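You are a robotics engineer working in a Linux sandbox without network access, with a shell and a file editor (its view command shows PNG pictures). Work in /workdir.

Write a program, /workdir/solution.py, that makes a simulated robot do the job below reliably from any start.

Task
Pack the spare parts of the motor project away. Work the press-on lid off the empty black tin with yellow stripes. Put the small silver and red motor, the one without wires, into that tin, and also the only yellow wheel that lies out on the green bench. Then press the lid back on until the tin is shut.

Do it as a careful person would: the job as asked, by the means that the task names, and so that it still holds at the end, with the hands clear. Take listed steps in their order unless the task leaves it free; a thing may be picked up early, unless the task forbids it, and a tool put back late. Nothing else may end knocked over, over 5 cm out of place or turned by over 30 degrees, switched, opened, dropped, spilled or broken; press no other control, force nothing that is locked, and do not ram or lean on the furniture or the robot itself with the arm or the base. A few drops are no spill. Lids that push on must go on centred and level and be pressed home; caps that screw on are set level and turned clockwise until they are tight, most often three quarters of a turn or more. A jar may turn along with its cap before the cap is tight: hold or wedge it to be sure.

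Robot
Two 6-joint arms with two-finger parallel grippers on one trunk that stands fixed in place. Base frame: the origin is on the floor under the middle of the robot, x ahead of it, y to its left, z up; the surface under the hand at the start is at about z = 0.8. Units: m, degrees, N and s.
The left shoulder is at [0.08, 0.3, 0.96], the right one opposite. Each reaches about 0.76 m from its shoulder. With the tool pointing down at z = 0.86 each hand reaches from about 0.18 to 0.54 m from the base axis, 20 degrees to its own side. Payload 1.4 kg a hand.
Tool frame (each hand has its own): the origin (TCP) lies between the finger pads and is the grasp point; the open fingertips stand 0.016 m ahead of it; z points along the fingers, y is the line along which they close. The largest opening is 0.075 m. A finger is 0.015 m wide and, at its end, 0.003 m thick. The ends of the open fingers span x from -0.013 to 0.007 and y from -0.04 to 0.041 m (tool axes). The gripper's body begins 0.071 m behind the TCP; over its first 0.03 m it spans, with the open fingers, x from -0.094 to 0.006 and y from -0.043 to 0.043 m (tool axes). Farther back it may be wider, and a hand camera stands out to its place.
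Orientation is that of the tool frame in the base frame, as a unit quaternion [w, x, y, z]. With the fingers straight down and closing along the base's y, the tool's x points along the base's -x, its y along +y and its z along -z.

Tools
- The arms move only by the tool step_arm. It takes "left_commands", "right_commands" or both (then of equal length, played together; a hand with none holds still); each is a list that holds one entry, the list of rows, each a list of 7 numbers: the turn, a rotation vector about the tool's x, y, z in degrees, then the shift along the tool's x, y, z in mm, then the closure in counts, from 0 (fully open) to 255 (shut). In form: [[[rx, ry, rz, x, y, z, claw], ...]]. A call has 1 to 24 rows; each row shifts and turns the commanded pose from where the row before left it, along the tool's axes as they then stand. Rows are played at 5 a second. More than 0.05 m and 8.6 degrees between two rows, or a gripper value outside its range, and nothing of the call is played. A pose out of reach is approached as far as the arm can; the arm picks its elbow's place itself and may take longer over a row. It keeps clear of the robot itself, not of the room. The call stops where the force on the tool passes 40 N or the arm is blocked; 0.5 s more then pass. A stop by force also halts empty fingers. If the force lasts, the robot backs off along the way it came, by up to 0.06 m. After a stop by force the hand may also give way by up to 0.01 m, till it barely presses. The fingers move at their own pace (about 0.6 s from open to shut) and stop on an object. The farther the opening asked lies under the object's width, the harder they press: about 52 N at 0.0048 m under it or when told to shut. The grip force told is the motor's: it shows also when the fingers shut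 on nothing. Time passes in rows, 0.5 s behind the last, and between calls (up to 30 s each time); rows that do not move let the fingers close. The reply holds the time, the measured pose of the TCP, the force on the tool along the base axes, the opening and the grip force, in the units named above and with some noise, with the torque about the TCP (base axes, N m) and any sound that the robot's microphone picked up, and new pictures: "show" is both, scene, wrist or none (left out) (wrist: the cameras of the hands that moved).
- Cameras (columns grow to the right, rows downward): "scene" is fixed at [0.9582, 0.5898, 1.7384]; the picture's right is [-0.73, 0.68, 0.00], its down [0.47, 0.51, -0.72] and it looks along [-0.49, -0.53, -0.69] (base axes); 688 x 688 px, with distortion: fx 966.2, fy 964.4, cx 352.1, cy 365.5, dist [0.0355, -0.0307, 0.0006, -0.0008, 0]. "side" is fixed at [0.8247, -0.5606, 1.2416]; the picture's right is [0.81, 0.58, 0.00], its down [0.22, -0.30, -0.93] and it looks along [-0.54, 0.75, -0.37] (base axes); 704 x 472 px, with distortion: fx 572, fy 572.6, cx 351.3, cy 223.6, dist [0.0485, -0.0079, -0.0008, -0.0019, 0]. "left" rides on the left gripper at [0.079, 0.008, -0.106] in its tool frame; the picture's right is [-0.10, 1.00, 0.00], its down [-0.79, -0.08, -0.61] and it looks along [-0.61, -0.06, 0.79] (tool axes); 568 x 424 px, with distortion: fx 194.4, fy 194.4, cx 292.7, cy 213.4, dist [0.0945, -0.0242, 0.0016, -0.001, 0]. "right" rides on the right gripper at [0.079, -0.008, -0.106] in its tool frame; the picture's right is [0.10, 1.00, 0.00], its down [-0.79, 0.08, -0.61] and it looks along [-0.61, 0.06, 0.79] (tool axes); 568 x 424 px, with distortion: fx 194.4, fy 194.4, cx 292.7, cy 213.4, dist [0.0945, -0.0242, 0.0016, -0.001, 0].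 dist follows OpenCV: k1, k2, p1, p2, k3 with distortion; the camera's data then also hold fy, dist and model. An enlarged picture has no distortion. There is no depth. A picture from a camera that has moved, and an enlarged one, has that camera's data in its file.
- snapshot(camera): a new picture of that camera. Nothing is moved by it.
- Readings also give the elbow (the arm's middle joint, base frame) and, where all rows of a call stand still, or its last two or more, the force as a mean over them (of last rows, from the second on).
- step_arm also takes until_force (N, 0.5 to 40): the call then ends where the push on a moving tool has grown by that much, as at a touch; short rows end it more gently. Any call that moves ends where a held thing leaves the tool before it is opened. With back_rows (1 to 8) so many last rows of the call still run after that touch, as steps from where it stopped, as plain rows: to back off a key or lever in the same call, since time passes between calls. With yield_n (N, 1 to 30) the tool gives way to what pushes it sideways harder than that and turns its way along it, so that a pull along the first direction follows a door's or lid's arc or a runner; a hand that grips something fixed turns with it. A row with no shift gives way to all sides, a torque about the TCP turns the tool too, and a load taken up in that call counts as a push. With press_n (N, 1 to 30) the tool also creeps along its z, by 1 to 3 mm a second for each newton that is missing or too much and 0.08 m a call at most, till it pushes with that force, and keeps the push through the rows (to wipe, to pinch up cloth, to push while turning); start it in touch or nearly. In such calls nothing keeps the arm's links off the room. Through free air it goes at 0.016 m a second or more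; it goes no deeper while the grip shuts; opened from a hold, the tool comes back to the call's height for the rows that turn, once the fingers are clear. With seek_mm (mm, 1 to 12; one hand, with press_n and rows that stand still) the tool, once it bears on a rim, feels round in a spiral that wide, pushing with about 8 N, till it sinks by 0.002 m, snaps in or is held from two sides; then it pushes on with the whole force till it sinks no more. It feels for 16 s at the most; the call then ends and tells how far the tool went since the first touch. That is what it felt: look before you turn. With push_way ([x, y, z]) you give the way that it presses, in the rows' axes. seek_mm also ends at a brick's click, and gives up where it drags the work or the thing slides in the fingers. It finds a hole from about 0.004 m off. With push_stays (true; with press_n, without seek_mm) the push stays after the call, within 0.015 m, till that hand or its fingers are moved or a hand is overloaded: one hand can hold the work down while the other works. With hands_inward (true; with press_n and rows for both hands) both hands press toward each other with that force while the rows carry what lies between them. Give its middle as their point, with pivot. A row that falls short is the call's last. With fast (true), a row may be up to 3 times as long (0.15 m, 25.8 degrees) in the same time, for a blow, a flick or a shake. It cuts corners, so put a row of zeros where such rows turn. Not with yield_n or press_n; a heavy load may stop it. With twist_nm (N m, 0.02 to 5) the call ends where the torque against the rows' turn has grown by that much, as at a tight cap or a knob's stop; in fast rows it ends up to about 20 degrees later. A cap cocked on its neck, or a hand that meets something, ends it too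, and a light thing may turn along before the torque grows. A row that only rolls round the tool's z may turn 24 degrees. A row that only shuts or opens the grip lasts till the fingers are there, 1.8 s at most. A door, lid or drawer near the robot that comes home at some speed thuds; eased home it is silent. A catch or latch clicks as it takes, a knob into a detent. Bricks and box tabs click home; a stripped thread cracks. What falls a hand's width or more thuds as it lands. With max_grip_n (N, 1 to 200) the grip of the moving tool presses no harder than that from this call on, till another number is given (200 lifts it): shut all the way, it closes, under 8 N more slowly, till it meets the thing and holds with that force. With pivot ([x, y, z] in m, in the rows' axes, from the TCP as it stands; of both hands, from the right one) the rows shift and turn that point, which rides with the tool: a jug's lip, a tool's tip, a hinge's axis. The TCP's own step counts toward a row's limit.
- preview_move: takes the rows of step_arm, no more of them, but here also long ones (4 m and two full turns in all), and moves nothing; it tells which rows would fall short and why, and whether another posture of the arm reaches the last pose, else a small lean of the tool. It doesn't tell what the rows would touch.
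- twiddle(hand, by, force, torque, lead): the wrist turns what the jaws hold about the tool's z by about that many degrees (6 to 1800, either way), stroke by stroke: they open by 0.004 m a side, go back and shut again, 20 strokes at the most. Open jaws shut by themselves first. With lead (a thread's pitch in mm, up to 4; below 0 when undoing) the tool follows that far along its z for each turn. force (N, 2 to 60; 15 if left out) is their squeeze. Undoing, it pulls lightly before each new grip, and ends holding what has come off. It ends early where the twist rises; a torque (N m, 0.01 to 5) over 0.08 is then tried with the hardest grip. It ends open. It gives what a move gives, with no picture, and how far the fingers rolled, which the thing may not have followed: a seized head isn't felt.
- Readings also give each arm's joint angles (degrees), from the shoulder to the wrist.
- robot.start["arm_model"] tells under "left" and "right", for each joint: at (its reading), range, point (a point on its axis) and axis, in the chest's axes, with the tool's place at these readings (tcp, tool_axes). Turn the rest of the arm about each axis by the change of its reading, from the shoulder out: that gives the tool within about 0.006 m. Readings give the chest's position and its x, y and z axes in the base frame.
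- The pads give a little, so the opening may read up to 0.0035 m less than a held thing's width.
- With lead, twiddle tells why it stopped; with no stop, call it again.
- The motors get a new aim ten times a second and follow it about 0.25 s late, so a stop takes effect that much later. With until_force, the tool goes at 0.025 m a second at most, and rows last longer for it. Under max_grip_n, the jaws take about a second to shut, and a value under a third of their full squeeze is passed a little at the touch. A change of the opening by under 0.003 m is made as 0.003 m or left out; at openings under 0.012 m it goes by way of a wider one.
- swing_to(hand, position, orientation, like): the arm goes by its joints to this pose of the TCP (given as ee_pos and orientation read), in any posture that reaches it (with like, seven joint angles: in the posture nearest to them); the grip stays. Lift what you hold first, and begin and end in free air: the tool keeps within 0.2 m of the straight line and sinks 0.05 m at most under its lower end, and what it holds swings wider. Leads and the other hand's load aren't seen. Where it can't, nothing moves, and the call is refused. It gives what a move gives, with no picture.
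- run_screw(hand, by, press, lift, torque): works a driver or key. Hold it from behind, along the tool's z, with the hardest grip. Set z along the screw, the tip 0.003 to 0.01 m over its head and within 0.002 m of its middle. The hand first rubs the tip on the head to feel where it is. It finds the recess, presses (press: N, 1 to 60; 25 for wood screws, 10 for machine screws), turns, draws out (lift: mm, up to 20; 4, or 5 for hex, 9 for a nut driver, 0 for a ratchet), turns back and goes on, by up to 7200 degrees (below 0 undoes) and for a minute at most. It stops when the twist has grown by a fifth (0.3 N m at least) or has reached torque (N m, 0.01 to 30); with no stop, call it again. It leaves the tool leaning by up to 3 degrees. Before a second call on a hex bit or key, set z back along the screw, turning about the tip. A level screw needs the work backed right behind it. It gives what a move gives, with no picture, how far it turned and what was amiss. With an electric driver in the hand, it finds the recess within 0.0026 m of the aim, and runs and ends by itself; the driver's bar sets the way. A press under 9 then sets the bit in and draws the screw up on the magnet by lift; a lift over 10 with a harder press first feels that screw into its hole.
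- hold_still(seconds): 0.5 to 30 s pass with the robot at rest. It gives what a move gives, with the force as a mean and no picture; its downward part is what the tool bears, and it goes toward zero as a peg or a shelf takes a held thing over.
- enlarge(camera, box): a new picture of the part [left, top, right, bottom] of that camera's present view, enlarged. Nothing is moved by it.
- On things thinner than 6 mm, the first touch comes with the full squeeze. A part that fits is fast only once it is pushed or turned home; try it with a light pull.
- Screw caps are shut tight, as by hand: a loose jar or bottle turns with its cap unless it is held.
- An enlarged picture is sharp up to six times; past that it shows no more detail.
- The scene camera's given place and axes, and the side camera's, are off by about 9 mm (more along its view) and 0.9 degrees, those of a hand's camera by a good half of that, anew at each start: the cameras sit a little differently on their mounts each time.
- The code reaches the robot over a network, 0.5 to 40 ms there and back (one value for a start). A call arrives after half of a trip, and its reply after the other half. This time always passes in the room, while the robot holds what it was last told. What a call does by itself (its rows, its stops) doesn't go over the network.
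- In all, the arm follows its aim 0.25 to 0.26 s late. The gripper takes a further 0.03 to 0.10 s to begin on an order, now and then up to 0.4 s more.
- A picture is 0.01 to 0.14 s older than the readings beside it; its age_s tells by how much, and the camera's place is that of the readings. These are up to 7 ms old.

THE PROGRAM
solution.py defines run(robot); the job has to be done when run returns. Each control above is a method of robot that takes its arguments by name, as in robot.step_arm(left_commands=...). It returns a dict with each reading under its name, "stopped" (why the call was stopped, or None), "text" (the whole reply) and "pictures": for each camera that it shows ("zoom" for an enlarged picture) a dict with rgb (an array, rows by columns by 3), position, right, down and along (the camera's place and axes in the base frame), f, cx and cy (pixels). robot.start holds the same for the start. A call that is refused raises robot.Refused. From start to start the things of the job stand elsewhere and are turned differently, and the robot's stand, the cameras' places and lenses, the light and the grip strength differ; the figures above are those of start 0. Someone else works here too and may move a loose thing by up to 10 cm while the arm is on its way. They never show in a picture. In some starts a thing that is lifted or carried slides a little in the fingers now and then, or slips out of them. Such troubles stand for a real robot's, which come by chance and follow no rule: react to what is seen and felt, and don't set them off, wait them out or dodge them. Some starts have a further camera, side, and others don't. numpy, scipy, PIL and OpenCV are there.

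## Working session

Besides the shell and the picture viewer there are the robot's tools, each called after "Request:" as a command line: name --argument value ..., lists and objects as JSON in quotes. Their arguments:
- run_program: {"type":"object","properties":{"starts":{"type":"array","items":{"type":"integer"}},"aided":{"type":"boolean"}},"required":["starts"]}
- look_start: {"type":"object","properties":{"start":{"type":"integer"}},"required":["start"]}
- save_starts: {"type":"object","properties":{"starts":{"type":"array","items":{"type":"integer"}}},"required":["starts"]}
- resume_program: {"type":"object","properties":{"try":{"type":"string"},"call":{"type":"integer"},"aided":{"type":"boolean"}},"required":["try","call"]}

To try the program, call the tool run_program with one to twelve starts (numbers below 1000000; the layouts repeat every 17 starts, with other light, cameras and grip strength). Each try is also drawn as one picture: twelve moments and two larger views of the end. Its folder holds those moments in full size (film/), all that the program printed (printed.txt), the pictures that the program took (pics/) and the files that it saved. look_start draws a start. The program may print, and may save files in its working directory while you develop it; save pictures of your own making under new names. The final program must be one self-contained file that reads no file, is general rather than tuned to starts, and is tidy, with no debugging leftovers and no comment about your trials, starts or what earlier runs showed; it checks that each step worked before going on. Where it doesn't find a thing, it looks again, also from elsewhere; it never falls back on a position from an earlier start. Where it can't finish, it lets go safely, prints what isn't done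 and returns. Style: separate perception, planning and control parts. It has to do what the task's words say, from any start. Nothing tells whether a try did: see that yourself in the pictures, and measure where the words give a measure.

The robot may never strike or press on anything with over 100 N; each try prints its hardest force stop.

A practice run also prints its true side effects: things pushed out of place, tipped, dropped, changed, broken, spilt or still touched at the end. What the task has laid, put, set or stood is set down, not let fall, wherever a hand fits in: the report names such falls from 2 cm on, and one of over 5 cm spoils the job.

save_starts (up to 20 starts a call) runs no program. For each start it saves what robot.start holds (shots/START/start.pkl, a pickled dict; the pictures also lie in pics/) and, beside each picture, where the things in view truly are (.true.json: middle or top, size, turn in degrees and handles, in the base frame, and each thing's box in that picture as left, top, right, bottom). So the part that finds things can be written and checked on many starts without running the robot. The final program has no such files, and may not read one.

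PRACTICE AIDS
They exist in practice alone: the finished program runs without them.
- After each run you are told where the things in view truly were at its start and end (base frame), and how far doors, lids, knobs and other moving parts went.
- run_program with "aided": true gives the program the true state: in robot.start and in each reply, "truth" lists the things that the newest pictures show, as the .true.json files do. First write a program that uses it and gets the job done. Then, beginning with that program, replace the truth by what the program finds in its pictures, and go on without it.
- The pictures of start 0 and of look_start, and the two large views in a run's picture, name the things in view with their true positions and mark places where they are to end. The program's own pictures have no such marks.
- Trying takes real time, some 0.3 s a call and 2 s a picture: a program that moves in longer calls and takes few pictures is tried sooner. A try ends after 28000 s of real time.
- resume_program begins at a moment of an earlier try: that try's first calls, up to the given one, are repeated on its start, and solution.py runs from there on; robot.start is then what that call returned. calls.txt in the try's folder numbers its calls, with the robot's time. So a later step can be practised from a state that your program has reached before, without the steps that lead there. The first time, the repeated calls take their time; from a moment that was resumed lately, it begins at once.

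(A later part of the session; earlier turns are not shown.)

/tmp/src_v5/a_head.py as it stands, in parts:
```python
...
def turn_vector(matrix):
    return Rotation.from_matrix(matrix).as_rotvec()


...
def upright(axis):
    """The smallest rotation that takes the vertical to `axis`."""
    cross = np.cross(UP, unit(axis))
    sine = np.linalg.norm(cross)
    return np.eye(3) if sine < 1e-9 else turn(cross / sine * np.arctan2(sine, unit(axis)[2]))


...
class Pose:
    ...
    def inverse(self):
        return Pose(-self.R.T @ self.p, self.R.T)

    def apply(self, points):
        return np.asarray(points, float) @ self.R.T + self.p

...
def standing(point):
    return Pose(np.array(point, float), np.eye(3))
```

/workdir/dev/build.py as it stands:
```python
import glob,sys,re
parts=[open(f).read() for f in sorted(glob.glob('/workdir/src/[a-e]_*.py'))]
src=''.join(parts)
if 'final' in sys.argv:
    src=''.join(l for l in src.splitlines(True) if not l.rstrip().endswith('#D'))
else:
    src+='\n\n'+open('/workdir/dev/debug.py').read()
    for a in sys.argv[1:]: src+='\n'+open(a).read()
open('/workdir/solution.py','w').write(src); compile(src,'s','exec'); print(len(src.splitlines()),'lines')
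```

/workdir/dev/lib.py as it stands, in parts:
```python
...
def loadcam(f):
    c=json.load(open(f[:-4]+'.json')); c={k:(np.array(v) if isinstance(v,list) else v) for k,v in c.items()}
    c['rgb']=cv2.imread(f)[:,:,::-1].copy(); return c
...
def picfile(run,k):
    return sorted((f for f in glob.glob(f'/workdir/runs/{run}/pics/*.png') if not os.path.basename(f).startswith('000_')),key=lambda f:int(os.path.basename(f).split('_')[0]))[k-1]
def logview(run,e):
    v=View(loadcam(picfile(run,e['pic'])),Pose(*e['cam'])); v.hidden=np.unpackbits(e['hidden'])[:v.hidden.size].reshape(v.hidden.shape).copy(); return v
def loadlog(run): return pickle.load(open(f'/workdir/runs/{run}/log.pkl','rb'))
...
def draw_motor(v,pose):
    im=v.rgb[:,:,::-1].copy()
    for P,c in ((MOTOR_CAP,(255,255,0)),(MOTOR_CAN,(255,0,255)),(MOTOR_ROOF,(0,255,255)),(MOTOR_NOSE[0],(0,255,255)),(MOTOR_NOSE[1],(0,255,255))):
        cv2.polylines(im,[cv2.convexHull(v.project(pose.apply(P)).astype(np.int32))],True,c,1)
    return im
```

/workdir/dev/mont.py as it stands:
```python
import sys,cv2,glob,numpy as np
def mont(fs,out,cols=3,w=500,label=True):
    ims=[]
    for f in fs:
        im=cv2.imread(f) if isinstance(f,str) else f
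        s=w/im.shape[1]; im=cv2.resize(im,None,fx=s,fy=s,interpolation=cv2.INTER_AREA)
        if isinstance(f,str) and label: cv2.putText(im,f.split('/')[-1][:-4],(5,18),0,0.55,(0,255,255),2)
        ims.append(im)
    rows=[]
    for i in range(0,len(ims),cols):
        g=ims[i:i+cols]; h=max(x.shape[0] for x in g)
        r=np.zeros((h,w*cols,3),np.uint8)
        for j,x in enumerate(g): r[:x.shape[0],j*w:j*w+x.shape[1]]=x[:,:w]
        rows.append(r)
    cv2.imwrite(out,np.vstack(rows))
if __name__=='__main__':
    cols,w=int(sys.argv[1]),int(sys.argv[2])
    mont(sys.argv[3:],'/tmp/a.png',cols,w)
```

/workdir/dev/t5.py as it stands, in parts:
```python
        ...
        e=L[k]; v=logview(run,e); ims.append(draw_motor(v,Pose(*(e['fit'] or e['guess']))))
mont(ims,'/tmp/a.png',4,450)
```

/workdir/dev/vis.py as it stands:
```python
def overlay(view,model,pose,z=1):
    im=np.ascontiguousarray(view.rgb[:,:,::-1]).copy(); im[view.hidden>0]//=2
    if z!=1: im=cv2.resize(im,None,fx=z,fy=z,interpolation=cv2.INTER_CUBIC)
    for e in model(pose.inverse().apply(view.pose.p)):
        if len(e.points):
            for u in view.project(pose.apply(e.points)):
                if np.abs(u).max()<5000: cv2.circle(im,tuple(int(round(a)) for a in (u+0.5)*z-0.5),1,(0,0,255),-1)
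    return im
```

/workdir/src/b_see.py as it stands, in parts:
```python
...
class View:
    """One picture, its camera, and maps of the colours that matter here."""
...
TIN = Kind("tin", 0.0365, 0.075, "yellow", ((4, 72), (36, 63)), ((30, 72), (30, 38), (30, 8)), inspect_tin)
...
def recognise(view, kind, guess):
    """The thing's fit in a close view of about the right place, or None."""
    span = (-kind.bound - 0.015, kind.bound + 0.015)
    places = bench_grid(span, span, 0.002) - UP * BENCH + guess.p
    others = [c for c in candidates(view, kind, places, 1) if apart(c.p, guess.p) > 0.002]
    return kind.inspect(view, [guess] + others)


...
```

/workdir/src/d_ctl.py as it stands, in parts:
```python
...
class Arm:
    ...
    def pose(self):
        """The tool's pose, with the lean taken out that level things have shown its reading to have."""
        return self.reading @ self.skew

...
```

View /workdir/runs/041_start205/film.png

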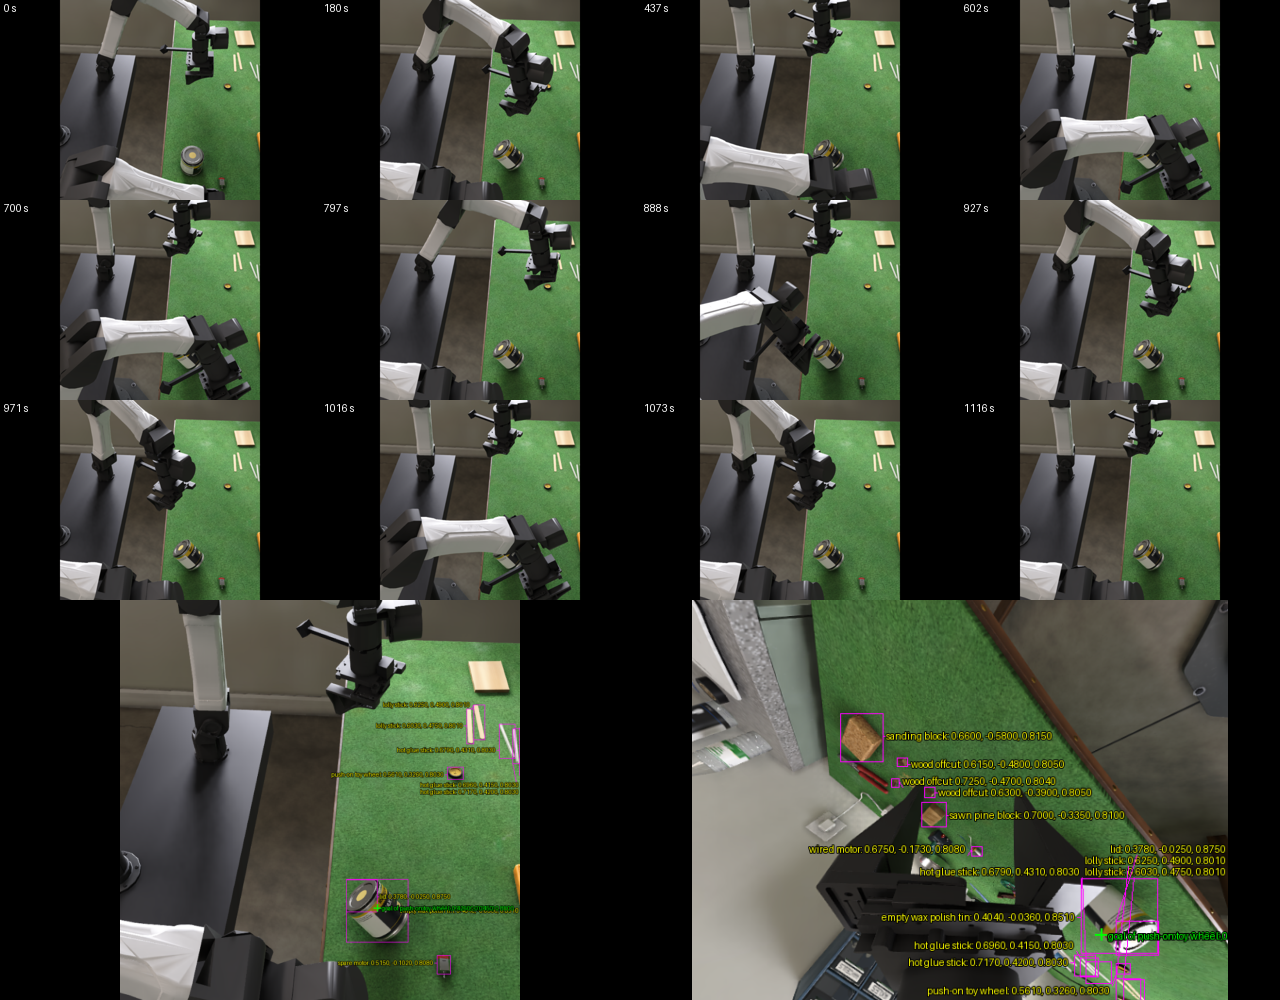

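```bash
cd /workdir && head -c 9000 runs/041_start205/calls.txt | cut -c1-170; ls runs/041_start205/pics | head -60
```

```text
1 0.1 s snapshot
2 0.1 s snapshot
3 0.2 s enlarge
4 0.3 s enlarge
5 1.7 s step_arm
6 4.2 s step_arm
7 5.5 s step_arm
8 8.1 s step_arm
9 8.1 s snapshot
10 8.6 s enlarge
11 9.4 s snapshot
12 9.6 s enlarge
13 9.8 s snapshot
14 10.1 s enlarge
15 14.2 s step_arm
16 14.2 s enlarge
17 16.1 s step_arm
18 17.3 s step_arm
19 17.3 s enlarge
20 18.9 s step_arm
21 18.9 s enlarge
22 20.4 s step_arm
23 21.1 s step_arm
24 21.9 s step_arm
25 21.9 s enlarge
26 23.2 s step_arm
27 23.3 s enlarge
28 25.4 s step_arm
29 27.4 s step_arm
30 28.6 s step_arm
31 29.5 s step_arm
32 30.4 s step_arm
33 31.8 s step_arm
34 32.8 s step_arm
35 34.3 s step_arm
36 35.4 s step_arm
37 35.4 s enlarge
38 37.2 s step_arm
39 38.0 s step_arm
40 38.7 s step_arm
41 38.7 s enlarge
42 40.2 s step_arm
43 40.2 s enlarge
44 42.9 s step_arm
45 44.4 s step_arm
46 45.5 s step_arm
47 46.4 s step_arm
48 47.3 s step_arm
49 48.3 s step_arm
50 49.2 s step_arm
51 50.3 s step_arm
52 51.4 s step_arm
53 51.5 s enlarge
54 53.4 s step_arm
55 54.2 s step_arm
56 55.0 s step_arm
57 55.7 s step_arm
58 56.4 s step_arm
59 57.1 s step_arm
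60 57.9 s step_arm
61 58.6 s step_arm
62 59.3 s step_arm
63 60.0 s step_arm
64 60.8 s step_arm
65 61.5 s step_arm
66 62.2 s step_arm
67 62.2 s enlarge
68 63.5 s step_arm
69 64.2 s step_arm
70 65.0 s step_arm
71 65.7 s step_arm
72 66.4 s step_arm
73 67.2 s step_arm
74 67.9 s step_arm
75 68.6 s step_arm
76 69.3 s step_arm
77 70.0 s step_arm
78 70.8 s step_arm
79 71.5 s step_arm
80 72.2 s step_arm
81 72.2 s enlarge
82 73.6 s step_arm
83 74.3 s step_arm
84 75.0 s step_arm
85 75.7 s step_arm
86 76.5 s step_arm
87 77.2 s step_arm
88 77.9 s step_arm
89 78.6 s step_arm
90 79.4 s step_arm
91 80.1 s step_arm
92 80.8 s step_arm
93 81.5 s step_arm
94 82.3 s step_arm
95 82.3 s enlarge
96 83.7 s step_arm
97 84.4 s step_arm
98 85.1 s step_arm
99 86.0 s step_arm
100 86.7 s step_arm
101 87.4 s step_arm
102 88.1 s step_arm
103 88.8 s step_arm
104 89.6 s step_arm
105 90.3 s step_arm
106 91.0 s step_arm
107 91.7 s step_arm
108 92.5 s step_arm
109 92.5 s enlarge
110 94.9 s step_arm
111 96.0 s step_arm
112 97.3 s step_arm
113 98.2 s step_arm
114 98.2 s enlarge
115 100.0 s step_arm
116 100.7 s step_arm
117 101.5 s step_arm
118 102.2 s step_arm
119 102.9 s step_arm
120 103.7 s step_arm
121 104.4 s step_arm
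122 105.1 s step_arm
123 105.8 s step_arm
124 106.5 s step_arm
125 107.3 s step_arm
126 108.0 s step_arm
127 108.7 s step_arm
128 108.7 s enlarge
129 110.3 s step_arm
130 111.1 s step_arm
131 111.8 s step_arm
132 112.5 s step_arm
133 113.3 s step_arm
134 114.1 s step_arm
135 114.8 s step_arm
136 115.5 s step_arm
137 116.3 s step_arm
138 117.0 s step_arm
139 117.7 s step_arm
140 118.4 s step_arm
141 119.1 s step_arm
142 119.2 s enlarge
143 120.7 s step_arm
144 121.4 s step_arm
145 122.1 s step_arm
146 122.8 s step_arm
147 123.5 s step_arm
148 124.3 s step_arm
149 125.0 s step_arm
150 125.7 s step_arm
151 126.4 s step_arm
152 127.2 s step_arm
153 127.9 s step_arm
154 128.6 s step_arm
155 129.3 s step_arm
156 129.3 s enlarge
157 130.9 s step_arm
158 131.7 s step_arm
159 132.4 s step_arm
160 133.1 s step_arm
161 134.1 s step_arm
162 134.8 s step_arm
163 135.5 s step_arm
164 136.2 s step_arm
165 136.9 s step_arm
166 137.7 s step_arm
167 138.4 s step_arm
168 139.1 s step_arm
169 139.8 s step_arm
170 139.8 s enlarge
171 141.9 s step_arm
172 143.1 s step_arm
173 144.2 s step_arm
174 144.9 s step_arm
175 144.9 s enlarge
176 147.0 s step_arm
177 147.7 s step_arm
178 148.4 s step_arm
179 149.1 s step_arm
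180 149.9 s step_arm
181 150.6 s step_arm
182 151.3 s step_arm
183 152.0 s step_arm
184 152.7 s step_arm
185 153.5 s step_arm
186 154.2 s step_arm
187 154.9 s step_arm
188 155.6 s step_arm
189 155.6 s enlarge
190 156.3 s snapshot
191 156.4 s enlarge
192 156.9 s enlarge
193 157.4 s enlarge
194 159.0 s step_arm
195 160.2 s step_arm
196 161.3 s step_arm
197 162.5 s step_arm
198 163.6 s step_arm
199 163.6 s snapshot
200 164.2 s enlarge
201 164.6 s enlarge
202 165.2 s enlarge
203 165.8 s snapshot
204 166.5 s enlarge
205 167.0 s enlarge
206 167.6 s enlarge
207 168.2 s snapshot
208 168.9 s enlarge
209 169.2 s enlarge
210 169.7 s enlarge
211 170.3 s snapshot
212 170.8 s enlarge
213 171.4 s enlarge
214 171.9 s enlarge
215 176.6 s step_arm
216 180.0 s step_arm
217 180.0 s snapshot
218 180.7 s enlarge
219 181.1 s enlarge
220 181.6 s enlarge
221 181.9 s snapshot
222 182.6 s enlarge
223 183.2 s enlarge
224 183.8 s enlarge
225 184.4 s snapshot
226 184.8 s enlarge
227 185.4 s enlarge
228 185.9 s enlarge
229 189.5 s step_arm
230 192.9 s step_arm
231 192.9 s snapshot
232 193.6 s enlarge
233 194.0 s enlarge
234 194.5 s enlarge
235 195.1 s snapshot
236 195.7 s enlarge
237 196.2 s enlarge
238 196.7 s enlarge
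239 197.2 s snapshot
240 197.7 s enlarge
241 198.2 s enlarge
242 198.7 s enlarge
243 202.5 s step_arm
244 205.0 s step_arm
245 205.0 s snapshot
246 205.6 s enlarge
247 205.9 s enlarge
248 206.4 s enlarge
249 206.9 s snapshot
250 207.4 s enlarge
251 207.9 s enlarge
252 208.4 s enlarge
253 208.9 s snapshot
254 209.1 s enlarge
255 209.6 s enlarge
256 210.1 s enlarge
257 213.1 s step_arm
258 215.8 s step_arm
259 215.9 s snapshot
260 216.5 s enlarge
261 216.8 s enlarge
262 217.4 s enlarge
263 218.0 s snapshot
264 218.7 s enlarge
265 219.3 s enlarge
266 219.9 s enlarge
267 220.4 s snapshot
268 220.7 s enlarge
269 221.2 s enlarge
270 221.7 s enlarge
271 225.0 s step_arm
272 228.1 s step_arm
273 228.1 s snapshot
274 228.7 s enlarge
275 229.1 s enlarge
276 229.7 s enlarge
277 230.2 s snapshot
278 230.8 s enlarge
279 231.4 s enlarge
280 232.0 s enlarge
281 232.4 s snapshot
282 233.0 s enlarge
283 233.2 s enlarge
284 233.8 s enlarge
285 237.4 s step_arm
286 240.8 s step_arm
287 240.8 s snapshot
288 241.4 s enlarge
289 241.9 s enlarge
290 242.4 s enlarge
291 243.4 s snapshot
292 244.1 s enlarge
293 244.6 s enlarge
294 245.5 s enlarge
295 246.0 s snapshot
296 246.7 s enlarge
297 247.1 s enlarge
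298 247.6 s enlarge
299 251.5 s step_arm
300 254.2 s step_arm
301 254.2 s snapshot
302 254.8 s enlarge
303 255.2 s enlarge
304 255.7 s enlarge
305 256.3 s snapshot
306 257.2 s enlarge
307 257.7 s enlarge
308 258.3 s enlarge
309 258.8 s snapshot
310 259.2 s enlarge
311 259.7 s enlarge
312 260.3 s enlarge
313 263.4 s step_arm
314 266.4 s step_arm
315 266.4 s snapshot
316 267.0 s enlarge
317 267.4 s enlarge
318 267.7 s enlarge
319 268.4 s snapshot
320 269.1 s enlarge
321 269.6 s enlarge
322 270.2 s enlarge
323 270.8 s snapshot
324 271.2 s enlarge
325 271.7 s enlarge
326 272.1 s enlarge
327 273.7 s step_arm
328 274.8 s step_arm
329 275.9 s step_arm
330 277.0 s step_arm
331 277.0 s snapshot
332 277.7 s enlarge
333 278.2 s enlarge
334 278.7 s enlarge
335 279.2 s snapshot
336 279.8 s enlarge
337 280.4 s enlarge
338 280.9 s enlarge
339 281.4 s snapshot
340 282.1 s enlarge
341 282.6 s enlarge
342 283.2 s enlarge
343 283.7 s snapshot
344 284.1 s enlarge
345 284.5 s enlarge
346 285.1 s enlarge
347 288.5 s step_arm
348 291.8 s step_arm
349 291.9 s snapshot
350 292.5 s enlarge
351 292.9 s enlarge
352 293.5 s enlarge
353 294.1 s snapshot
354 294.8 s enlarge
355 295.4 s enlarge
356 295.9 s enlarge
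357 296.3 s snapshot
358 296.9 s enlarge
359 297.2 s enlarge
360 297.6 s enlarge
361 301.4 s step_arm
362 304.8 s step_arm
363 304.8 s snapshot
364 305.3 s enlarge
365 305.7 s enlarge
366 306.2 s enlarge
367 306.7 s snapshot
368 307.3 s enlarge
369 307.8 s enlarge
370 308.3 s enlarge
371 308.9 s snapshot
372 309.4 s enlarge
373 310.1 s enlarge
374 310.6 s enlarge
375 314.4 s step_arm
376 316.9 s step_arm
377 316.9 s snapshot
378 317.6 s enlarge
379 318.0 s enlarge
380 318.5 s enlarge
381 319.1 s snapshot
382 319.7 s enlarge
383 320.3 s enlarge
384 320.9 s enlarge
385 321.4 s snapshot
386 321.6 s enlarge
387 322.0 s enlarge
388 322.4 s enlarge
389 325.4 s step_arm
390 328.1 s step_arm
391 328.1 s snapshot
392 328.7 s enlarge
393 329.0 s enlarge
394 329.7 s enlarge
395 330.2 s snapshot
396 331.0 s enlarge
397 331.5 s enlarge
398 331.9 s enlarge
399 332.4 s snapshot
400 332.7 s enlarge
401 333.1 s enlarge
402 333.5 s enlarge
403 336.7 s step_arm
404 339.9 s step_arm
405 339.9 s snapshot
406 340.4 s enlarge
407 340.8 s enlarge
408 341.4 s enlarge
409 341.9 s snapshot
410 342.6 s enlarge
411 343.1 s enlarge
412 343.6 s enlarge
413 344.0 s snapshot
414 344.5 s enlarge
415 345.0 s enlarge
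416 345.4 s enlarge
417 348.9 s step_arm
418 352.2 s step_arm
419 352.2 s snapshot
420 352.8 s enlarge
421 353.4 s enlarge
422 353.9 s enlarge
423 354.5 s snapshot
424 355.1 s enlarge
425 355.7 s enlarge
426 356.3 s enlarge
427 356.7 s snapshot
428 357.5 s enlarge
429 357.9 s enlarge
430 358.4 s enlarge
431 362.3 s step_arm
432 365.0 s step_arm
433 365.0 s snapshot
434 365.7 s enlarge
435 366.1 s enlarge
436 366.6 s enlarge
437 367.1 s snapshot
438 367.7 s enlarge
439 368.2 s enlarge
440 368.6 s enlarge
441 369.4 s snapshot
442 369.7 s enlarge
443 370.3 s enlarge
444 370.7 s enlarge
445 373.8 s step_arm
446 376.8 s step_arm
447 376.8 s snapshot
448 377.4 s enlarge
449 377.9 s enl
000_left.json
000_left.png
000_right.json
000_right.png
000_scene.json
000_scene.png
000_side.json
000_side.png
001_left.json
001_left.png
002_right.json
002_right.png
003_zoom.json
003_zoom.png
004_zoom.json
004_zoom.png
010_scene.json
010_scene.png
011_zoom.json
011_zoom.png
012_scene.json
012_scene.png
013_zoom.json
013_zoom.png
014_scene.json
014_scene.png
015_zoom.json
015_zoom.png
017_zoom.json
017_zoom.png
021_zoom.json
021_zoom.png
023_zoom.json
023_zoom.png
028_zoom.json
028_zoom.png
030_zoom.json
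030_zoom.png
042_zoom.json
042_zoom.png
047_zoom.json
047_zoom.png
049_zoom.json
049_zoom.png
061_zoom.json
061_zoom.png
077_zoom.json
077_zoom.png
093_zoom.json
093_zoom.png
1000_zoom.json
1000_zoom.png
1001_zoom.json
1001_zoom.png
1002_zoom.json
1002_zoom.png
1003_left.json
1003_left.png
1004_zoom.json
1004_zoom.png
```

```bash
cd /workdir/dev && python3 - <<'E'
from lib import *
fs=sorted((f for f in glob.glob('/workdir/runs/041_start205/pics/*.png') if not os.path.basename(f).startswith('000_')),key=lambda f:int(os.path.basename(f).split('_')[0]))
print([os.path.basename(f) for f in fs[10:32]])
ims=[]
for f in fs[10:30]:
    im=cv2.imread(f); cv2.putText(im,os.path.basename(f),(10,30),0,1,(0,255,255),2); ims.append(im)
mont(ims,'/tmp/a.png',5,340)
E
cat ../runs/041_start205/pics/042_zoom.json | head -c 600
```

```text
['017_zoom.png', '021_zoom.png', '023_zoom.png', '028_zoom.png', '030_zoom.png', '042_zoom.png', '047_zoom.png', '049_zoom.png', '061_zoom.png', '077_zoom.png', '093_zoom.png', '109_zoom.png', '125_zoom.png', '131_zoom.png', '146_zoom.png', '162_zoom.png', '178_zoom.png', '193_zoom.png', '199_zoom.png', '214_zoom.png', '215_right.png', '216_zoom.png']
{"position": [0.3206, -0.1087, 0.9681], "right": [-0.5757, 0.8161, -0.0505], "down": [0.4145, 0.3446, 0.8423], "along": [0.7048, 0.4639, -0.5367], "f": 560.4, "cx": 273.2, "cy": 356.1, "age_s": 0.084}
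```

View /tmp/a.png

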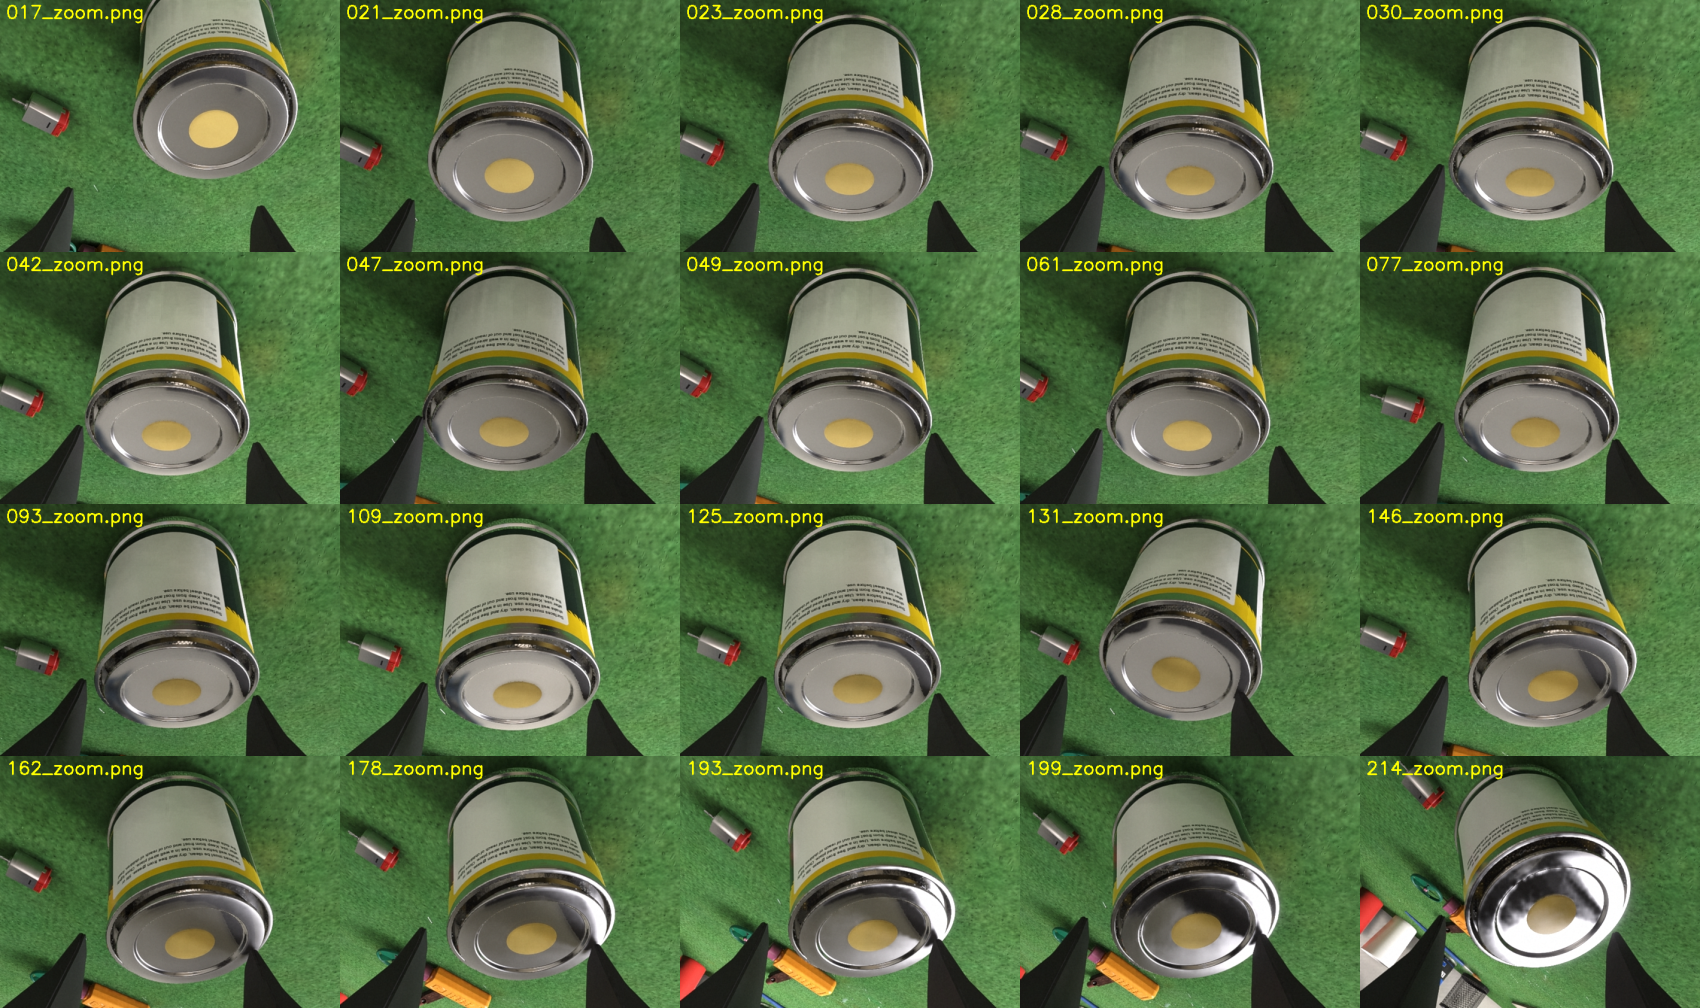

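```bash
cd /workdir && cp solution.py /tmp/final_v5.py && python3 dev/build.py
```

```text
1655 lines
```

Request:
run_program --starts '[203,205]' --aided false

```text
start 203: the program ran to its end; ended at 233 s after 246 calls; force stops 0; side effects: none; picture: runs/042_start203/film.png
truly, at the start (base frame, m): empty wax polish tin middle [0.481, 0.085, 0.835], turned -42.0 degrees; spare motor middle [0.465, -0.102, 0.808], turned -90.0 degrees; push-on toy wheel middle [0.399, 0.147, 0.803], turned -174.0 degrees; wood offcut middle [0.58, -0.39, 0.805], turned -75.0 degrees; lid middle [0.481, 0.085, 0.873], turned -42.0 degrees; lolly stick middle [0.553, 0.475, 0.801], turned -92.0 degrees; white motor lead middle [0.614, -0.202, 0.809]; wood offcut middle [0.565, -0.48, 0.805], turned -35.0 degrees; sawn pine block middle [0.65, -0.335, 0.81], turned 5.0 degrees; blue motor lead middle [0.633, -0.206, 0.809]; wired motor middle [0.625, -0.173, 0.808], turned 90.0 degrees; lolly stick middle [0.575, 0.49, 0.801], turned -87.0 degrees; hot glue stick middle [0.629, 0.431, 0.803], turned -171.0 degrees; wired motor shaft middle [0.625, -0.154, 0.807], turned to 0.0 degrees (shut 0.0, open 360.0); hot glue stick middle [0.646, 0.415, 0.803], turned 177.0 degrees; hot glue stick middle [0.667, 0.42, 0.803], turned 4.0 degrees
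truly, at the end (base frame, m): empty wax polish tin middle [0.484, 0.083, 0.835], turned -35.0 degrees; lolly stick middle [0.553, 0.475, 0.801], turned -92.0 degrees; wood offcut middle [0.58, -0.39, 0.805], turned -75.0 degrees; wood offcut middle [0.565, -0.48, 0.805], turned -35.0 degrees; lolly stick middle [0.575, 0.49, 0.801], turned -87.0 degrees; lid middle [0.484, 0.083, 0.873], turned -40.0 degrees; hot glue stick middle [0.629, 0.431, 0.803], turned -171.0 degrees; sawn pine block middle [0.65, -0.335, 0.81], turned 5.0 degrees; hot glue stick middle [0.646, 0.415, 0.803], turned 177.0 degrees; white motor lead middle [0.614, -0.202, 0.809]; blue motor lead middle [0.633, -0.206, 0.809]; hot glue stick middle [0.667, 0.42, 0.803], turned 4.0 degrees; sanding block middle [0.61, -0.58, 0.815], turned -10.0 degrees; wired motor middle [0.625, -0.173, 0.808], turned 90.0 degrees; wood offcut middle [0.675, -0.47, 0.804], turned 5.0 degrees; wired motor shaft middle [0.625, -0.154, 0.807], turned to 0.0 degrees (shut 0.0, open 360.0)
truly, parts that move: wired motor shaft turns from 0 (shut) to 360 (open) degrees: 0 at the start, 0 to 0 on the way, 0 at the end; red push-in terminal turns from 0 (shut) to 90 (open) degrees: 0 at the start, 0 to 0 on the way, 0 at the end; black push-in terminal turns from 0 (shut) to 90 (open) degrees: 0 at the start, 0 to 0 on the way, 0 at the end; red spare motor shaft turns from 0 (shut) to 360 (open) degrees: 0 at the start, 0 to 0 on the way, -0 at the end; pinwheel pin turns from 0 (shut) to 360 (open) degrees: 0 at the start, 0 to 0 on the way, 0 at the end
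2.4] lean 0.1 rim 93 band 100 foot 93 flank 74 dot 100
[230]   seat offset [-0.07 -0.18  2.6 ]
[233]     see tin #73 [482.5  84.5 804.6] lean 0.2 rim 61 band 100 foot 95 flank 66 lid 59 dot 100
[233]   lid offset [ 0.14 -0.26  0.65]
[239]   press 5 [ 0.95 -0.77 73.23]
[240]     heard snap
[240]   press 12 [ 0.3  -0.83 71.11]
[244]     see tin #74 [482.   84.3 803.1] lean 0.4 rim 95 band 100 foot 86 flank 70 lid 87 dot 100
[244]   lid offset [ 0.37 -0.32 -0.53]
[244] DONE pressing the lid on
The parts are packed and the tin is shut.
calls 246 t 232.9 looks 55 place: n 28 iters 0.7 unsettled 1
.........................................................................................................................................................................................................................................................................................................................................................................................................................................................................................................................................................................................................................................................................................................................................................................................................................................................................................................................................................................................................................................................................................................................................................................................................................................................................................................................................................................................................................................................................................................................................................................................................................................................................................................................................................................................................................................................................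...................................................................................................

start 205: the program ran to its end; ended at 282 s after 300 calls; force stops 0; side effects: none; picture: runs/042_start205/film.png
truly, at the start (base frame, m): empty wax polish tin middle [0.416, -0.048, 0.835], turned 78.0 degrees; spare motor middle [0.515, -0.102, 0.808], turned -90.0 degrees; push-on toy wheel middle [0.561, 0.326, 0.803], turned 132.0 degrees; lid middle [0.416, -0.048, 0.873], turned 78.0 degrees; lolly stick middle [0.603, 0.475, 0.801], turned -92.0 degrees; white motor lead middle [0.664, -0.202, 0.809]; lolly stick middle [0.625, 0.49, 0.801], turned -87.0 degrees; blue motor lead middle [0.683, -0.206, 0.809]; sawn pine block middle [0.7, -0.335, 0.81], turned 5.0 degrees; wired motor middle [0.675, -0.173, 0.808], turned 90.0 degrees; hot glue stick middle [0.679, 0.431, 0.803], turned -171.0 degrees; hot glue stick middle [0.696, 0.415, 0.803], turned 177.0 degrees; hot glue stick middle [0.717, 0.42, 0.803], turned 4.0 degrees; red push-in terminal middle [0.757, -0.259, 0.809], turned to 0.0 degrees (shut 0.0, open 90.0); black push-in terminal middle [0.757, -0.241, 0.809], turned to 0.0 degrees (shut 0.0, open 90.0); toy phone bottle middle [0.668, 0.047, 0.81], turned 87.0 degrees
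truly, at the end (base frame, m): empty wax polish tin middle [0.417, -0.047, 0.835], turned 78.0 degrees; lolly stick middle [0.603, 0.475, 0.801], turned -92.0 degrees; wood offcut middle [0.63, -0.39, 0.805], turned -75.0 degrees; wood offcut middle [0.615, -0.48, 0.805], turned -35.0 degrees; lid middle [0.417, -0.047, 0.873], turned 66.0 degrees; lolly stick middle [0.625, 0.49, 0.801], turned -87.0 degrees; hot glue stick middle [0.679, 0.431, 0.803], turned -171.0 degrees; sawn pine block middle [0.7, -0.335, 0.81], turned 5.0 degrees; hot glue stick middle [0.696, 0.415, 0.803], turned 177.0 degrees; sanding block middle [0.66, -0.58, 0.815], turned -10.0 degrees; hot glue stick middle [0.717, 0.42, 0.803], turned 4.0 degrees; wired motor middle [0.675, -0.173, 0.808], turned 90.0 degrees; wood offcut middle [0.725, -0.47, 0.804], turned 5.0 degrees
truly, parts that move: red push-in terminal turns from 0 (shut) to 90 (open) degrees: 0 at the start, 0 to 0 on the way, 0 at the end; black push-in terminal turns from 0 (shut) to 90 (open) degrees: 0 at the start, 0 to 0 on the way, 0 at the end; battery box switch slides from 0 (shut) to 8 (open) mm: -0 at the start, -0 to -0 on the way, -0 at the end; pinwheel pin turns from 0 (shut) to 360 (open) degrees: 0 at the start, 0 to 0 on the way, 0 at the end; red spare motor shaft turns from 0 (shut) to 360 (open) degrees: 0 at the start, -0.1 to 0 on the way, -0.1 at the end; wired motor shaft turns from 0 (shut) to 360 (open) degrees: 0 at the start, 0 to 0 on the way, 0 at the end; glue gun trigger slides from 0 (shut) to 12 (open) mm: -0 at the start, -0 to -0 on the way, -0 at the end; glue gun switch slides from 0 (shut) to 8 (open) mm: 8 at the start, 8 to 8 on the way, 8 at the end
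flank 98 dot 100
[281]   seat offset [-0.07 -0.75  4.33]
[284]     see tin #105 [417.1 -49.6 806.6] lean 0.4 rim 56 band 100 foot 93 flank 50 lid 100 dot 80
[284]   lid offset [0.42 0.17 0.72]
[292]   press 5 [ 0.2   0.45 73.08]
[293]   press 12 [-0.76  0.33 71.96]
[294]     heard snap
[294]   press 18 [-1.52  0.49 69.83]
[298]     see tin #106 [416.1 -47.8 804.9] lean 0.4 rim 100 band 100 foot 81 flank 86 lid 100 dot 100
[298]   lid offset [ 0.46  0.25 -0.47]
[298] DONE pressing the lid on
The parts are packed and the tin is shut.
calls 300 t 281.7 looks 78 place: n 25 iters 0.7 unsettled 1
.........................................................................................................................................................................................................................................................................................................................................................................................................................................................................................................................................................................................................................................................................................................................................................................................................................................................................................................................................................................................................................................................................................................................................................................................................................................................................................................................................................................................................................................................................................................................................................................................................................................................................................................................................................................................................................................................................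...................................................................................................
```

```bash
cd /workdir/dev && sed -n 1,75p ../runs/042_start205/printed.txt | cut -c1-150; cat > t_x.py <<'E'
from lib import *
run='041_start205'
fs=sorted((f for f in glob.glob(f'/workdir/runs/{run}/pics/*.png') if not os.path.basename(f).startswith('000_')),key=lambda f:int(os.path.basename(f).split('_')[0]))
g=standing([0.416,-0.048,0.8])
for f in fs[10:30]:
    v=View(loadcam(f))
    fit=recognise(v,TIN,g)
    if fit:
        g=fit.pose
        print(os.path.basename(f),(v.pose.p*1000).round(1),(fit.pose.p*1000).round(1),np.degrees(turn_vector(upright(fit.pose.axis))).round(1), 'rel',(v.pose.inverse().apply(fit.pose.apply([0,0,.071]))*1000).round(1))
    else: print(f,None)
E
python3 t_x.py
```

```text
[3] calibrate left [ 0.6  3.6 12.7] [-0.01 -0.04  0.47]
[4] calibrate right [-1.6 -2.6 -4.3] [ 0.04  0.05 -0.71]
[10]     see tin #6 [437.6 -57.1 823.5] lean 1.1 rim 99 band 100 foot 98 flank 86 dot 100
[12]     see motor #8 [ 537.2 -102.2  804.5] lean 0.0 cap 83 outline 88
[14]     see wheel #10 [591.8 329.  805. ] lean 1.0 dish 100 tyre 100 tread 100
[14] DONE getting ready
[14] engage tin right 30 20 0.075 46 [437.63 -57.09 800.  ]
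[16]     see tin #11 [416.7 -50.5 803.9] lean 1.1 rim 100 band 100 foot 54 flank 50 dot 100
[19]     see tin #12 [415.5 -48.9 805. ] lean 0.5 rim 100 band 100 foot 69 flank 98 lid 100 dot 100
[19]   line_up tin h 94.0 err [-0.8  0.3  1.3] [-0.5 -0.7 -0.1]
[21]     see tin #13 [414.5 -47.7 804.1] lean 0.3 rim 92 band 100 foot 79 flank 98 lid 100 dot 100
[21]   line_up tin h 82.8 err [-0.1  0.8 -0.5] [ 0.2  0.2 -0. ]
[24]     see tin #14 [415.2 -47.3 803.7] lean 0.1 rim 86 band 100 foot 74 flank 98 lid 100 dot 100
[24]   line_up tin h 72.3 err [ 0.5 -0.1 -0.6] [ 0.1  0.2 -0.1]
[24]   pry h 70.4 latched True offset [ 0.18  0.01 -0.06]
[29]     see tin #15 [416.9 -47.9 804.2] lean 0.1 rim 86 band 100 foot 81 flank 98 lid 100 dot 100
[43]     see tin #16 [416.6 -48.8 803.7] lean 0.4 rim 86 band 100 foot 100 flank 56 lid 100 dot 100
[43]   line_up tin h 71.7 err [-0.2 -0.8 -0.1] [ 0.1  0.2 -0.2]
[43]   pry h 70.3 latched True offset [ 0.39  0.25 -0.36]
[47]     heard pop
[47]   pry w 69.9 push 69.7 full 69.1 tip 68.9 False
[51]     see tin #17 None None None
[53]     see lid #18 [414.3 -50.6 910.9] lean 2.8 loose_dot 100 loose_top 100 loose_foot 79
[53]   lid in hand [ 1.1  -0.18 15.12] 2.8 24
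[54]     see tin #19 [417.7 -49.1 804.6] lean 0.1 rim 100 band 100 foot 98 flank 56 mouth 100
[57]   spots 160 1 tilt 23.51126642608348
[72]     touch z [  0.5  -2.4  -5.5  -8.5 -11.  -13.9 -17.2 -17.2 -17.5 -17.6] xy [-0.3  0.1] [5.  1.2] eased [  5.3   1.4 -17.1]
[75]     see lid #24 [ 382.8 -181.1  803.2] lean 0.7 loose_dot 100 loose_top 100 loose_foot 100
[75] DONE taking the lid off
[75] engage motor right -10 38 0.046 167 [ 537.24 -102.19  800.  ]
[78]     see motor #25 [ 512.3 -107.9  803. ] lean 0.0 cap 79 outline 81
[80]     see tin #27 None None None
[81]     see tin #28 None None None
[81]   room 0.0252727804958355
[84]     see motor #29 [ 513.1 -105.4  800.7] lean 0.0 cap 46 outline 78
[84]   line_up motor h 49.4 err [ 3.4 -0.3  0.6] [-0.5 -0.1  0.9]
[86]     see motor #30 [ 513.1 -106.9  799.8] lean 0.0 cap 22 outline 71
[86]   line_up motor h 25.8 err [ 0.1  1.3 -1.8] [-0.   0.   1.1]
[93]     touch z [ 2.  -1.2 -4.  -7.6 -7.9 -7.9] xy [ 1.5 -1.6] [ 0.7 -1.4] eased [ 0.9 -1.2 -7.3]
[93]   floor -1.3
[94]     see motor #31 None None None
[96]     see motor #33 None None None
[97]     see motor #34 None None None
[98]     see motor #35 None None None
Setback: the motor is not where it was
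[104]     see tin #37 None None None
[105]     see tin #38 None None None
[106]     see tin #39 None None None
[108]     see tin #41 None None None
[109]     see tin #42 None None None
[110]     see tin #43 None None None
[112]     see tin #45 None None None
[113]     see tin #46 None None None
[114]     see tin #47 None None None
[116]     see tin #49 None None None
[117]     see tin #50 None None None
[118]     see tin #51 None None None
[123]     see tin #53 [439.2 -56.  822.4] lean 1.0 rim 100 band 100 foot 94 flank 86 mouth 100
[125]     see motor #55 [ 537.5 -102.1  804.5] lean 0.0 cap 86 outline 87
[125] engage motor right 180 -30 0.046 156 [ 537.49 -102.14  800.  ]
[129]     see motor #56 [ 515.9 -102.7  798.5] lean 0.0 cap 78 outline 87
[131]     see tin #58 [421.4 -49.3 794.8] lean 3.1 rim 95 band 100 foot 98 flank 69 mouth 100
[131]   room 0.04746486021837592
[134]     see motor #59 [514.9 -99.3 793.5] lean 0.0 cap 79 outline 86
[134]   line_up motor h 51.4 err [-5.9 -0.7 -1.4] [0.3 0.2 1.1]
[137]     see motor #60 [514.3 -97.7 794.5] lean 0.0 cap 81 outline 86
[137]   line_up motor h 23.9 err [-2.6 -0.9  0.1] [-0.1  0.1 -0.4]
[144]     touch z [-0.  -1.4 -4.1 -5.4 -5.6 -5.7] xy [-0.6 -0.7] [ 0.7 -0.7] eased [ 0.9 -0.7 -4.9]
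[144]   floor 1.1
[145]     see motor #61 [513.7 -96.4 799.5] lean 0.0 cap 78 outline 86
[145]   at bench motor [-1.6 -1.3]
[146]   gripped motor 0.0189
[147] engage tin right 30 23 0.075 46 [421.4  -49.31 800.  ]
[151]     see tin #62 [418.  -46.1 805. ] lean 0.8 rim 100 band 100 foot 81 flank 68 mouth 100
[154]     see tin #63 [416.9 -47.3 803.7] lean 0.1 rim 91 band 100 foot 81 flank 92 mouth 100
017_zoom.png [ 340.7 -123.9 1003.3] [420.3 -44.8 804.2] [-0.6 -0.1  0. ] rel [ 23.5 -46.6 162.4]
021_zoom.png [ 322.4 -109.8  988. ] [419.4 -44.9 804.6] [-0.5 -0.4  0. ] rel [  3.9 -30.6 159. ]
023_zoom.png [ 321.1 -110.4  976.2] [419.2 -44.4 804.3] [-0.5 -0.4  0. ] rel [  3.4 -21.6 153.8]
028_zoom.png [ 320.5 -110.3  964.2] [418.7 -44.  803.6] [-0.5 -0.3  0. ] rel [  2.9 -12.6 148. ]
030_zoom.png [ 320.  -110.2  962.9] [418.5 -43.7 803.6] [-0.4 -0.3  0. ] rel [  2.7 -11.2 147.6]
042_zoom.png [ 320.6 -108.7  968.1] [419.9 -43.7 804.2] [-0.4 -0.4  0. ] rel [  1.2 -14.7 149.9]
047_zoom.png [ 330.9 -121.9  964.4] [419.7 -45.5 803.8] [-0.6 -0.1  0. ] rel [  0.6 -11.9 147.4]
049_zoom.png [ 332.  -123.4  964.1] [419.8 -45.2 803.5] [-0.6 -0.1  0. ] rel [  2.6 -11.6 147.6]
061_zoom.png [ 332.4 -123.9  971.7] [421.7 -44.9 804.2] [-0.6 -0.3  0. ] rel [  1.3 -16.5 152.6]
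077_zoom.png [315.8 -97.1 965.7] [421.4 -43.5 803.3] [-0.6 -0.4  0. ] rel [  5.2 -14.8 148.7]
093_zoom.png [315.3 -93.4 963.4] [421.2 -44.  805.3] [-4.4 -0.1  0. ] rel [  5.  -13.2 147. ]
109_zoom.png [316.3 -83.2 969. ] [421.5 -44.2 808.2] [-8.1  0.3  0. ] rel [  4.9 -13.6 146.7]
125_zoom.png [316.9 -73.4 975.3] [422.  -45.3 810.9] [-11.7  -1.8   0. ] rel [  4.9 -13.4 145.5]
131_zoom.png [319.1 -82.5 980.1] [422.2 -43.2 804.4] [-0.8 -0.4  0. ] rel [ 12.8 -19.5 150.3]
146_zoom.png [ 323.4 -106.2  964. ] [420.5 -42.4 807.9] [-6.2 -6.2  0. ] rel [ 11.3 -14.1 142. ]
162_zoom.png [308.5 -91.8 964.5] [421.5 -41.8 813.9] [-11.3 -11.2   0. ] rel [ 11.1 -13.9 142.8]
178_zoom.png [295.3 -78.2 964.6] [421.2 -41.  819. ] [-16.1 -17.    0. ] rel [ 11.  -13.6 143.1]
193_zoom.png [279.3 -65.3 959.5] [420.4 -39.4 824.7] [-20.9 -23.4   0. ] rel [ 10.9 -12.9 143.7]
199_zoom.png [278.2 -69.6 963.1] [423.5 -41.9 826.2] [-18.8 -27.2   0. ] rel [ 11.4 -12.5 145.1]
/workdir/runs/041_start205/pics/214_zoom.png None
```

```bash
cd /workdir/dev && python3 - <<'E'
from lib import *
ims=[]
run='042_start205'
for e in loadlog(run):
    if e['kind']=='motor' and e['pic'] in (25,29,30,31):
        v=logview(run,e); im=draw_motor(v,Pose(*(e['fit'] or e['guess']))); im[v.hidden>0]//=2; ims.append(im)
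ims.append(cv2.imread(picfile(run,32)))
run='041_start203'
fs=sorted((f for f in glob.glob(f'/workdir/runs/{run}/pics/*.png') if not os.path.basename(f).startswith('000_')),key=lambda f:int(os.path.basename(f).split('_')[0]))
print(len(fs),[os.path.basename(f)[:-4] for f in fs[20:75]])
mont(ims,'/tmp/a.png',3,500)
E
```

```text
222 ['068_scene', '069_side', '071_left', '088_zoom', '093_zoom', '097_zoom', '100_zoom', '111_zoom', '122_scene', '123_zoom', '124_scene', '125_zoom', '126_zoom', '127_zoom', '128_side', '129_zoom', '130_zoom', '131_zoom', '132_left', '133_zoom', '134_zoom', '135_right', '136_zoom', '137_zoom', '140_zoom', '141_right', '142_zoom', '145_zoom', '149_zoom', '150_right', '151_zoom', '152_zoom', '158_scene', '159_zoom', '160_scene', '161_zoom', '162_zoom', '163_side', '164_zoom', '165_zoom', '166_zoom', '167_left', '168_zoom', '169_zoom', '170_zoom', '171_right', '172_zoom', '173_zoom', '174_zoom', '178_zoom', '180_zoom', '185_zoom', '186_right', '187_zoom', '193_scene']
```

View /tmp/a.png

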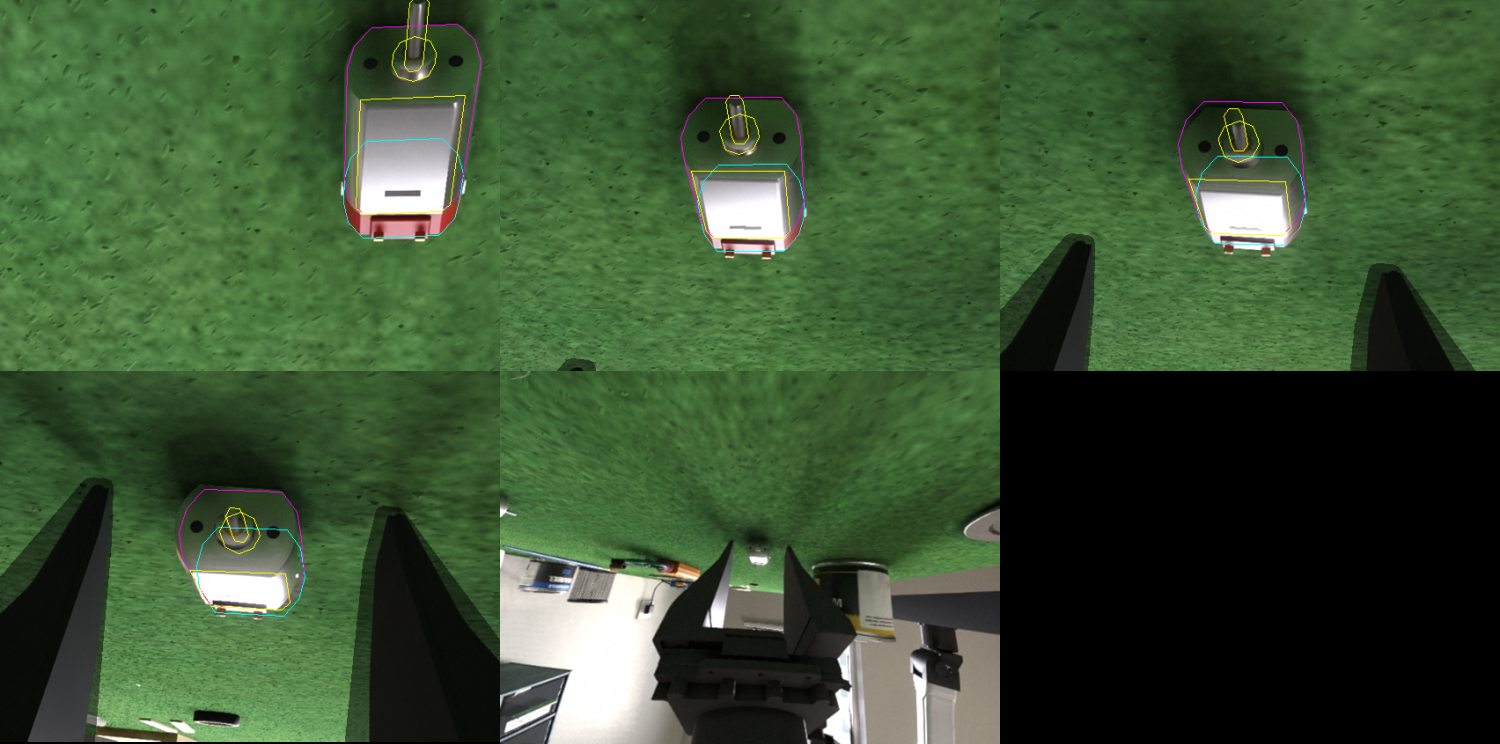

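```bash
cd /workdir/dev && python3 - <<'E'
from lib import *
run='041_start203'
ims=[]
for n in '137_zoom 140_zoom 141_right 142_zoom 145_zoom 149_zoom 150_right 151_zoom 178_zoom 180_zoom 185_zoom 186_right'.split():
    im=cv2.imread(f'/workdir/runs/{run}/pics/{n}.png'); cv2.putText(im,n,(10,30),0,1,(0,255,255),2); ims.append(im)
mont(ims,'/tmp/a.png',4,400)
fs=sorted((f for f in glob.glob(f'/workdir/runs/{run}/pics/*.png') if not os.path.basename(f).startswith('000_')),key=lambda f:int(os.path.basename(f).split('_')[0]))
print([os.path.basename(f)[:-4] for f in fs if 'right' in f or 'left' in f])
E
```

```text
['001_left', '002_right', '067_left', '071_left', '132_left', '135_right', '141_right', '150_right', '167_left', '171_right', '186_right', '201_left', '205_right', '218_right', '233_left', '237_right', '245_right', '261_left', '265_right', '282_right', '298_left', '302_right', '314_right', '328_left', '332_right', '343_right', '358_left', '362_right', '368_right', '383_left', '387_right', '398_right']
```

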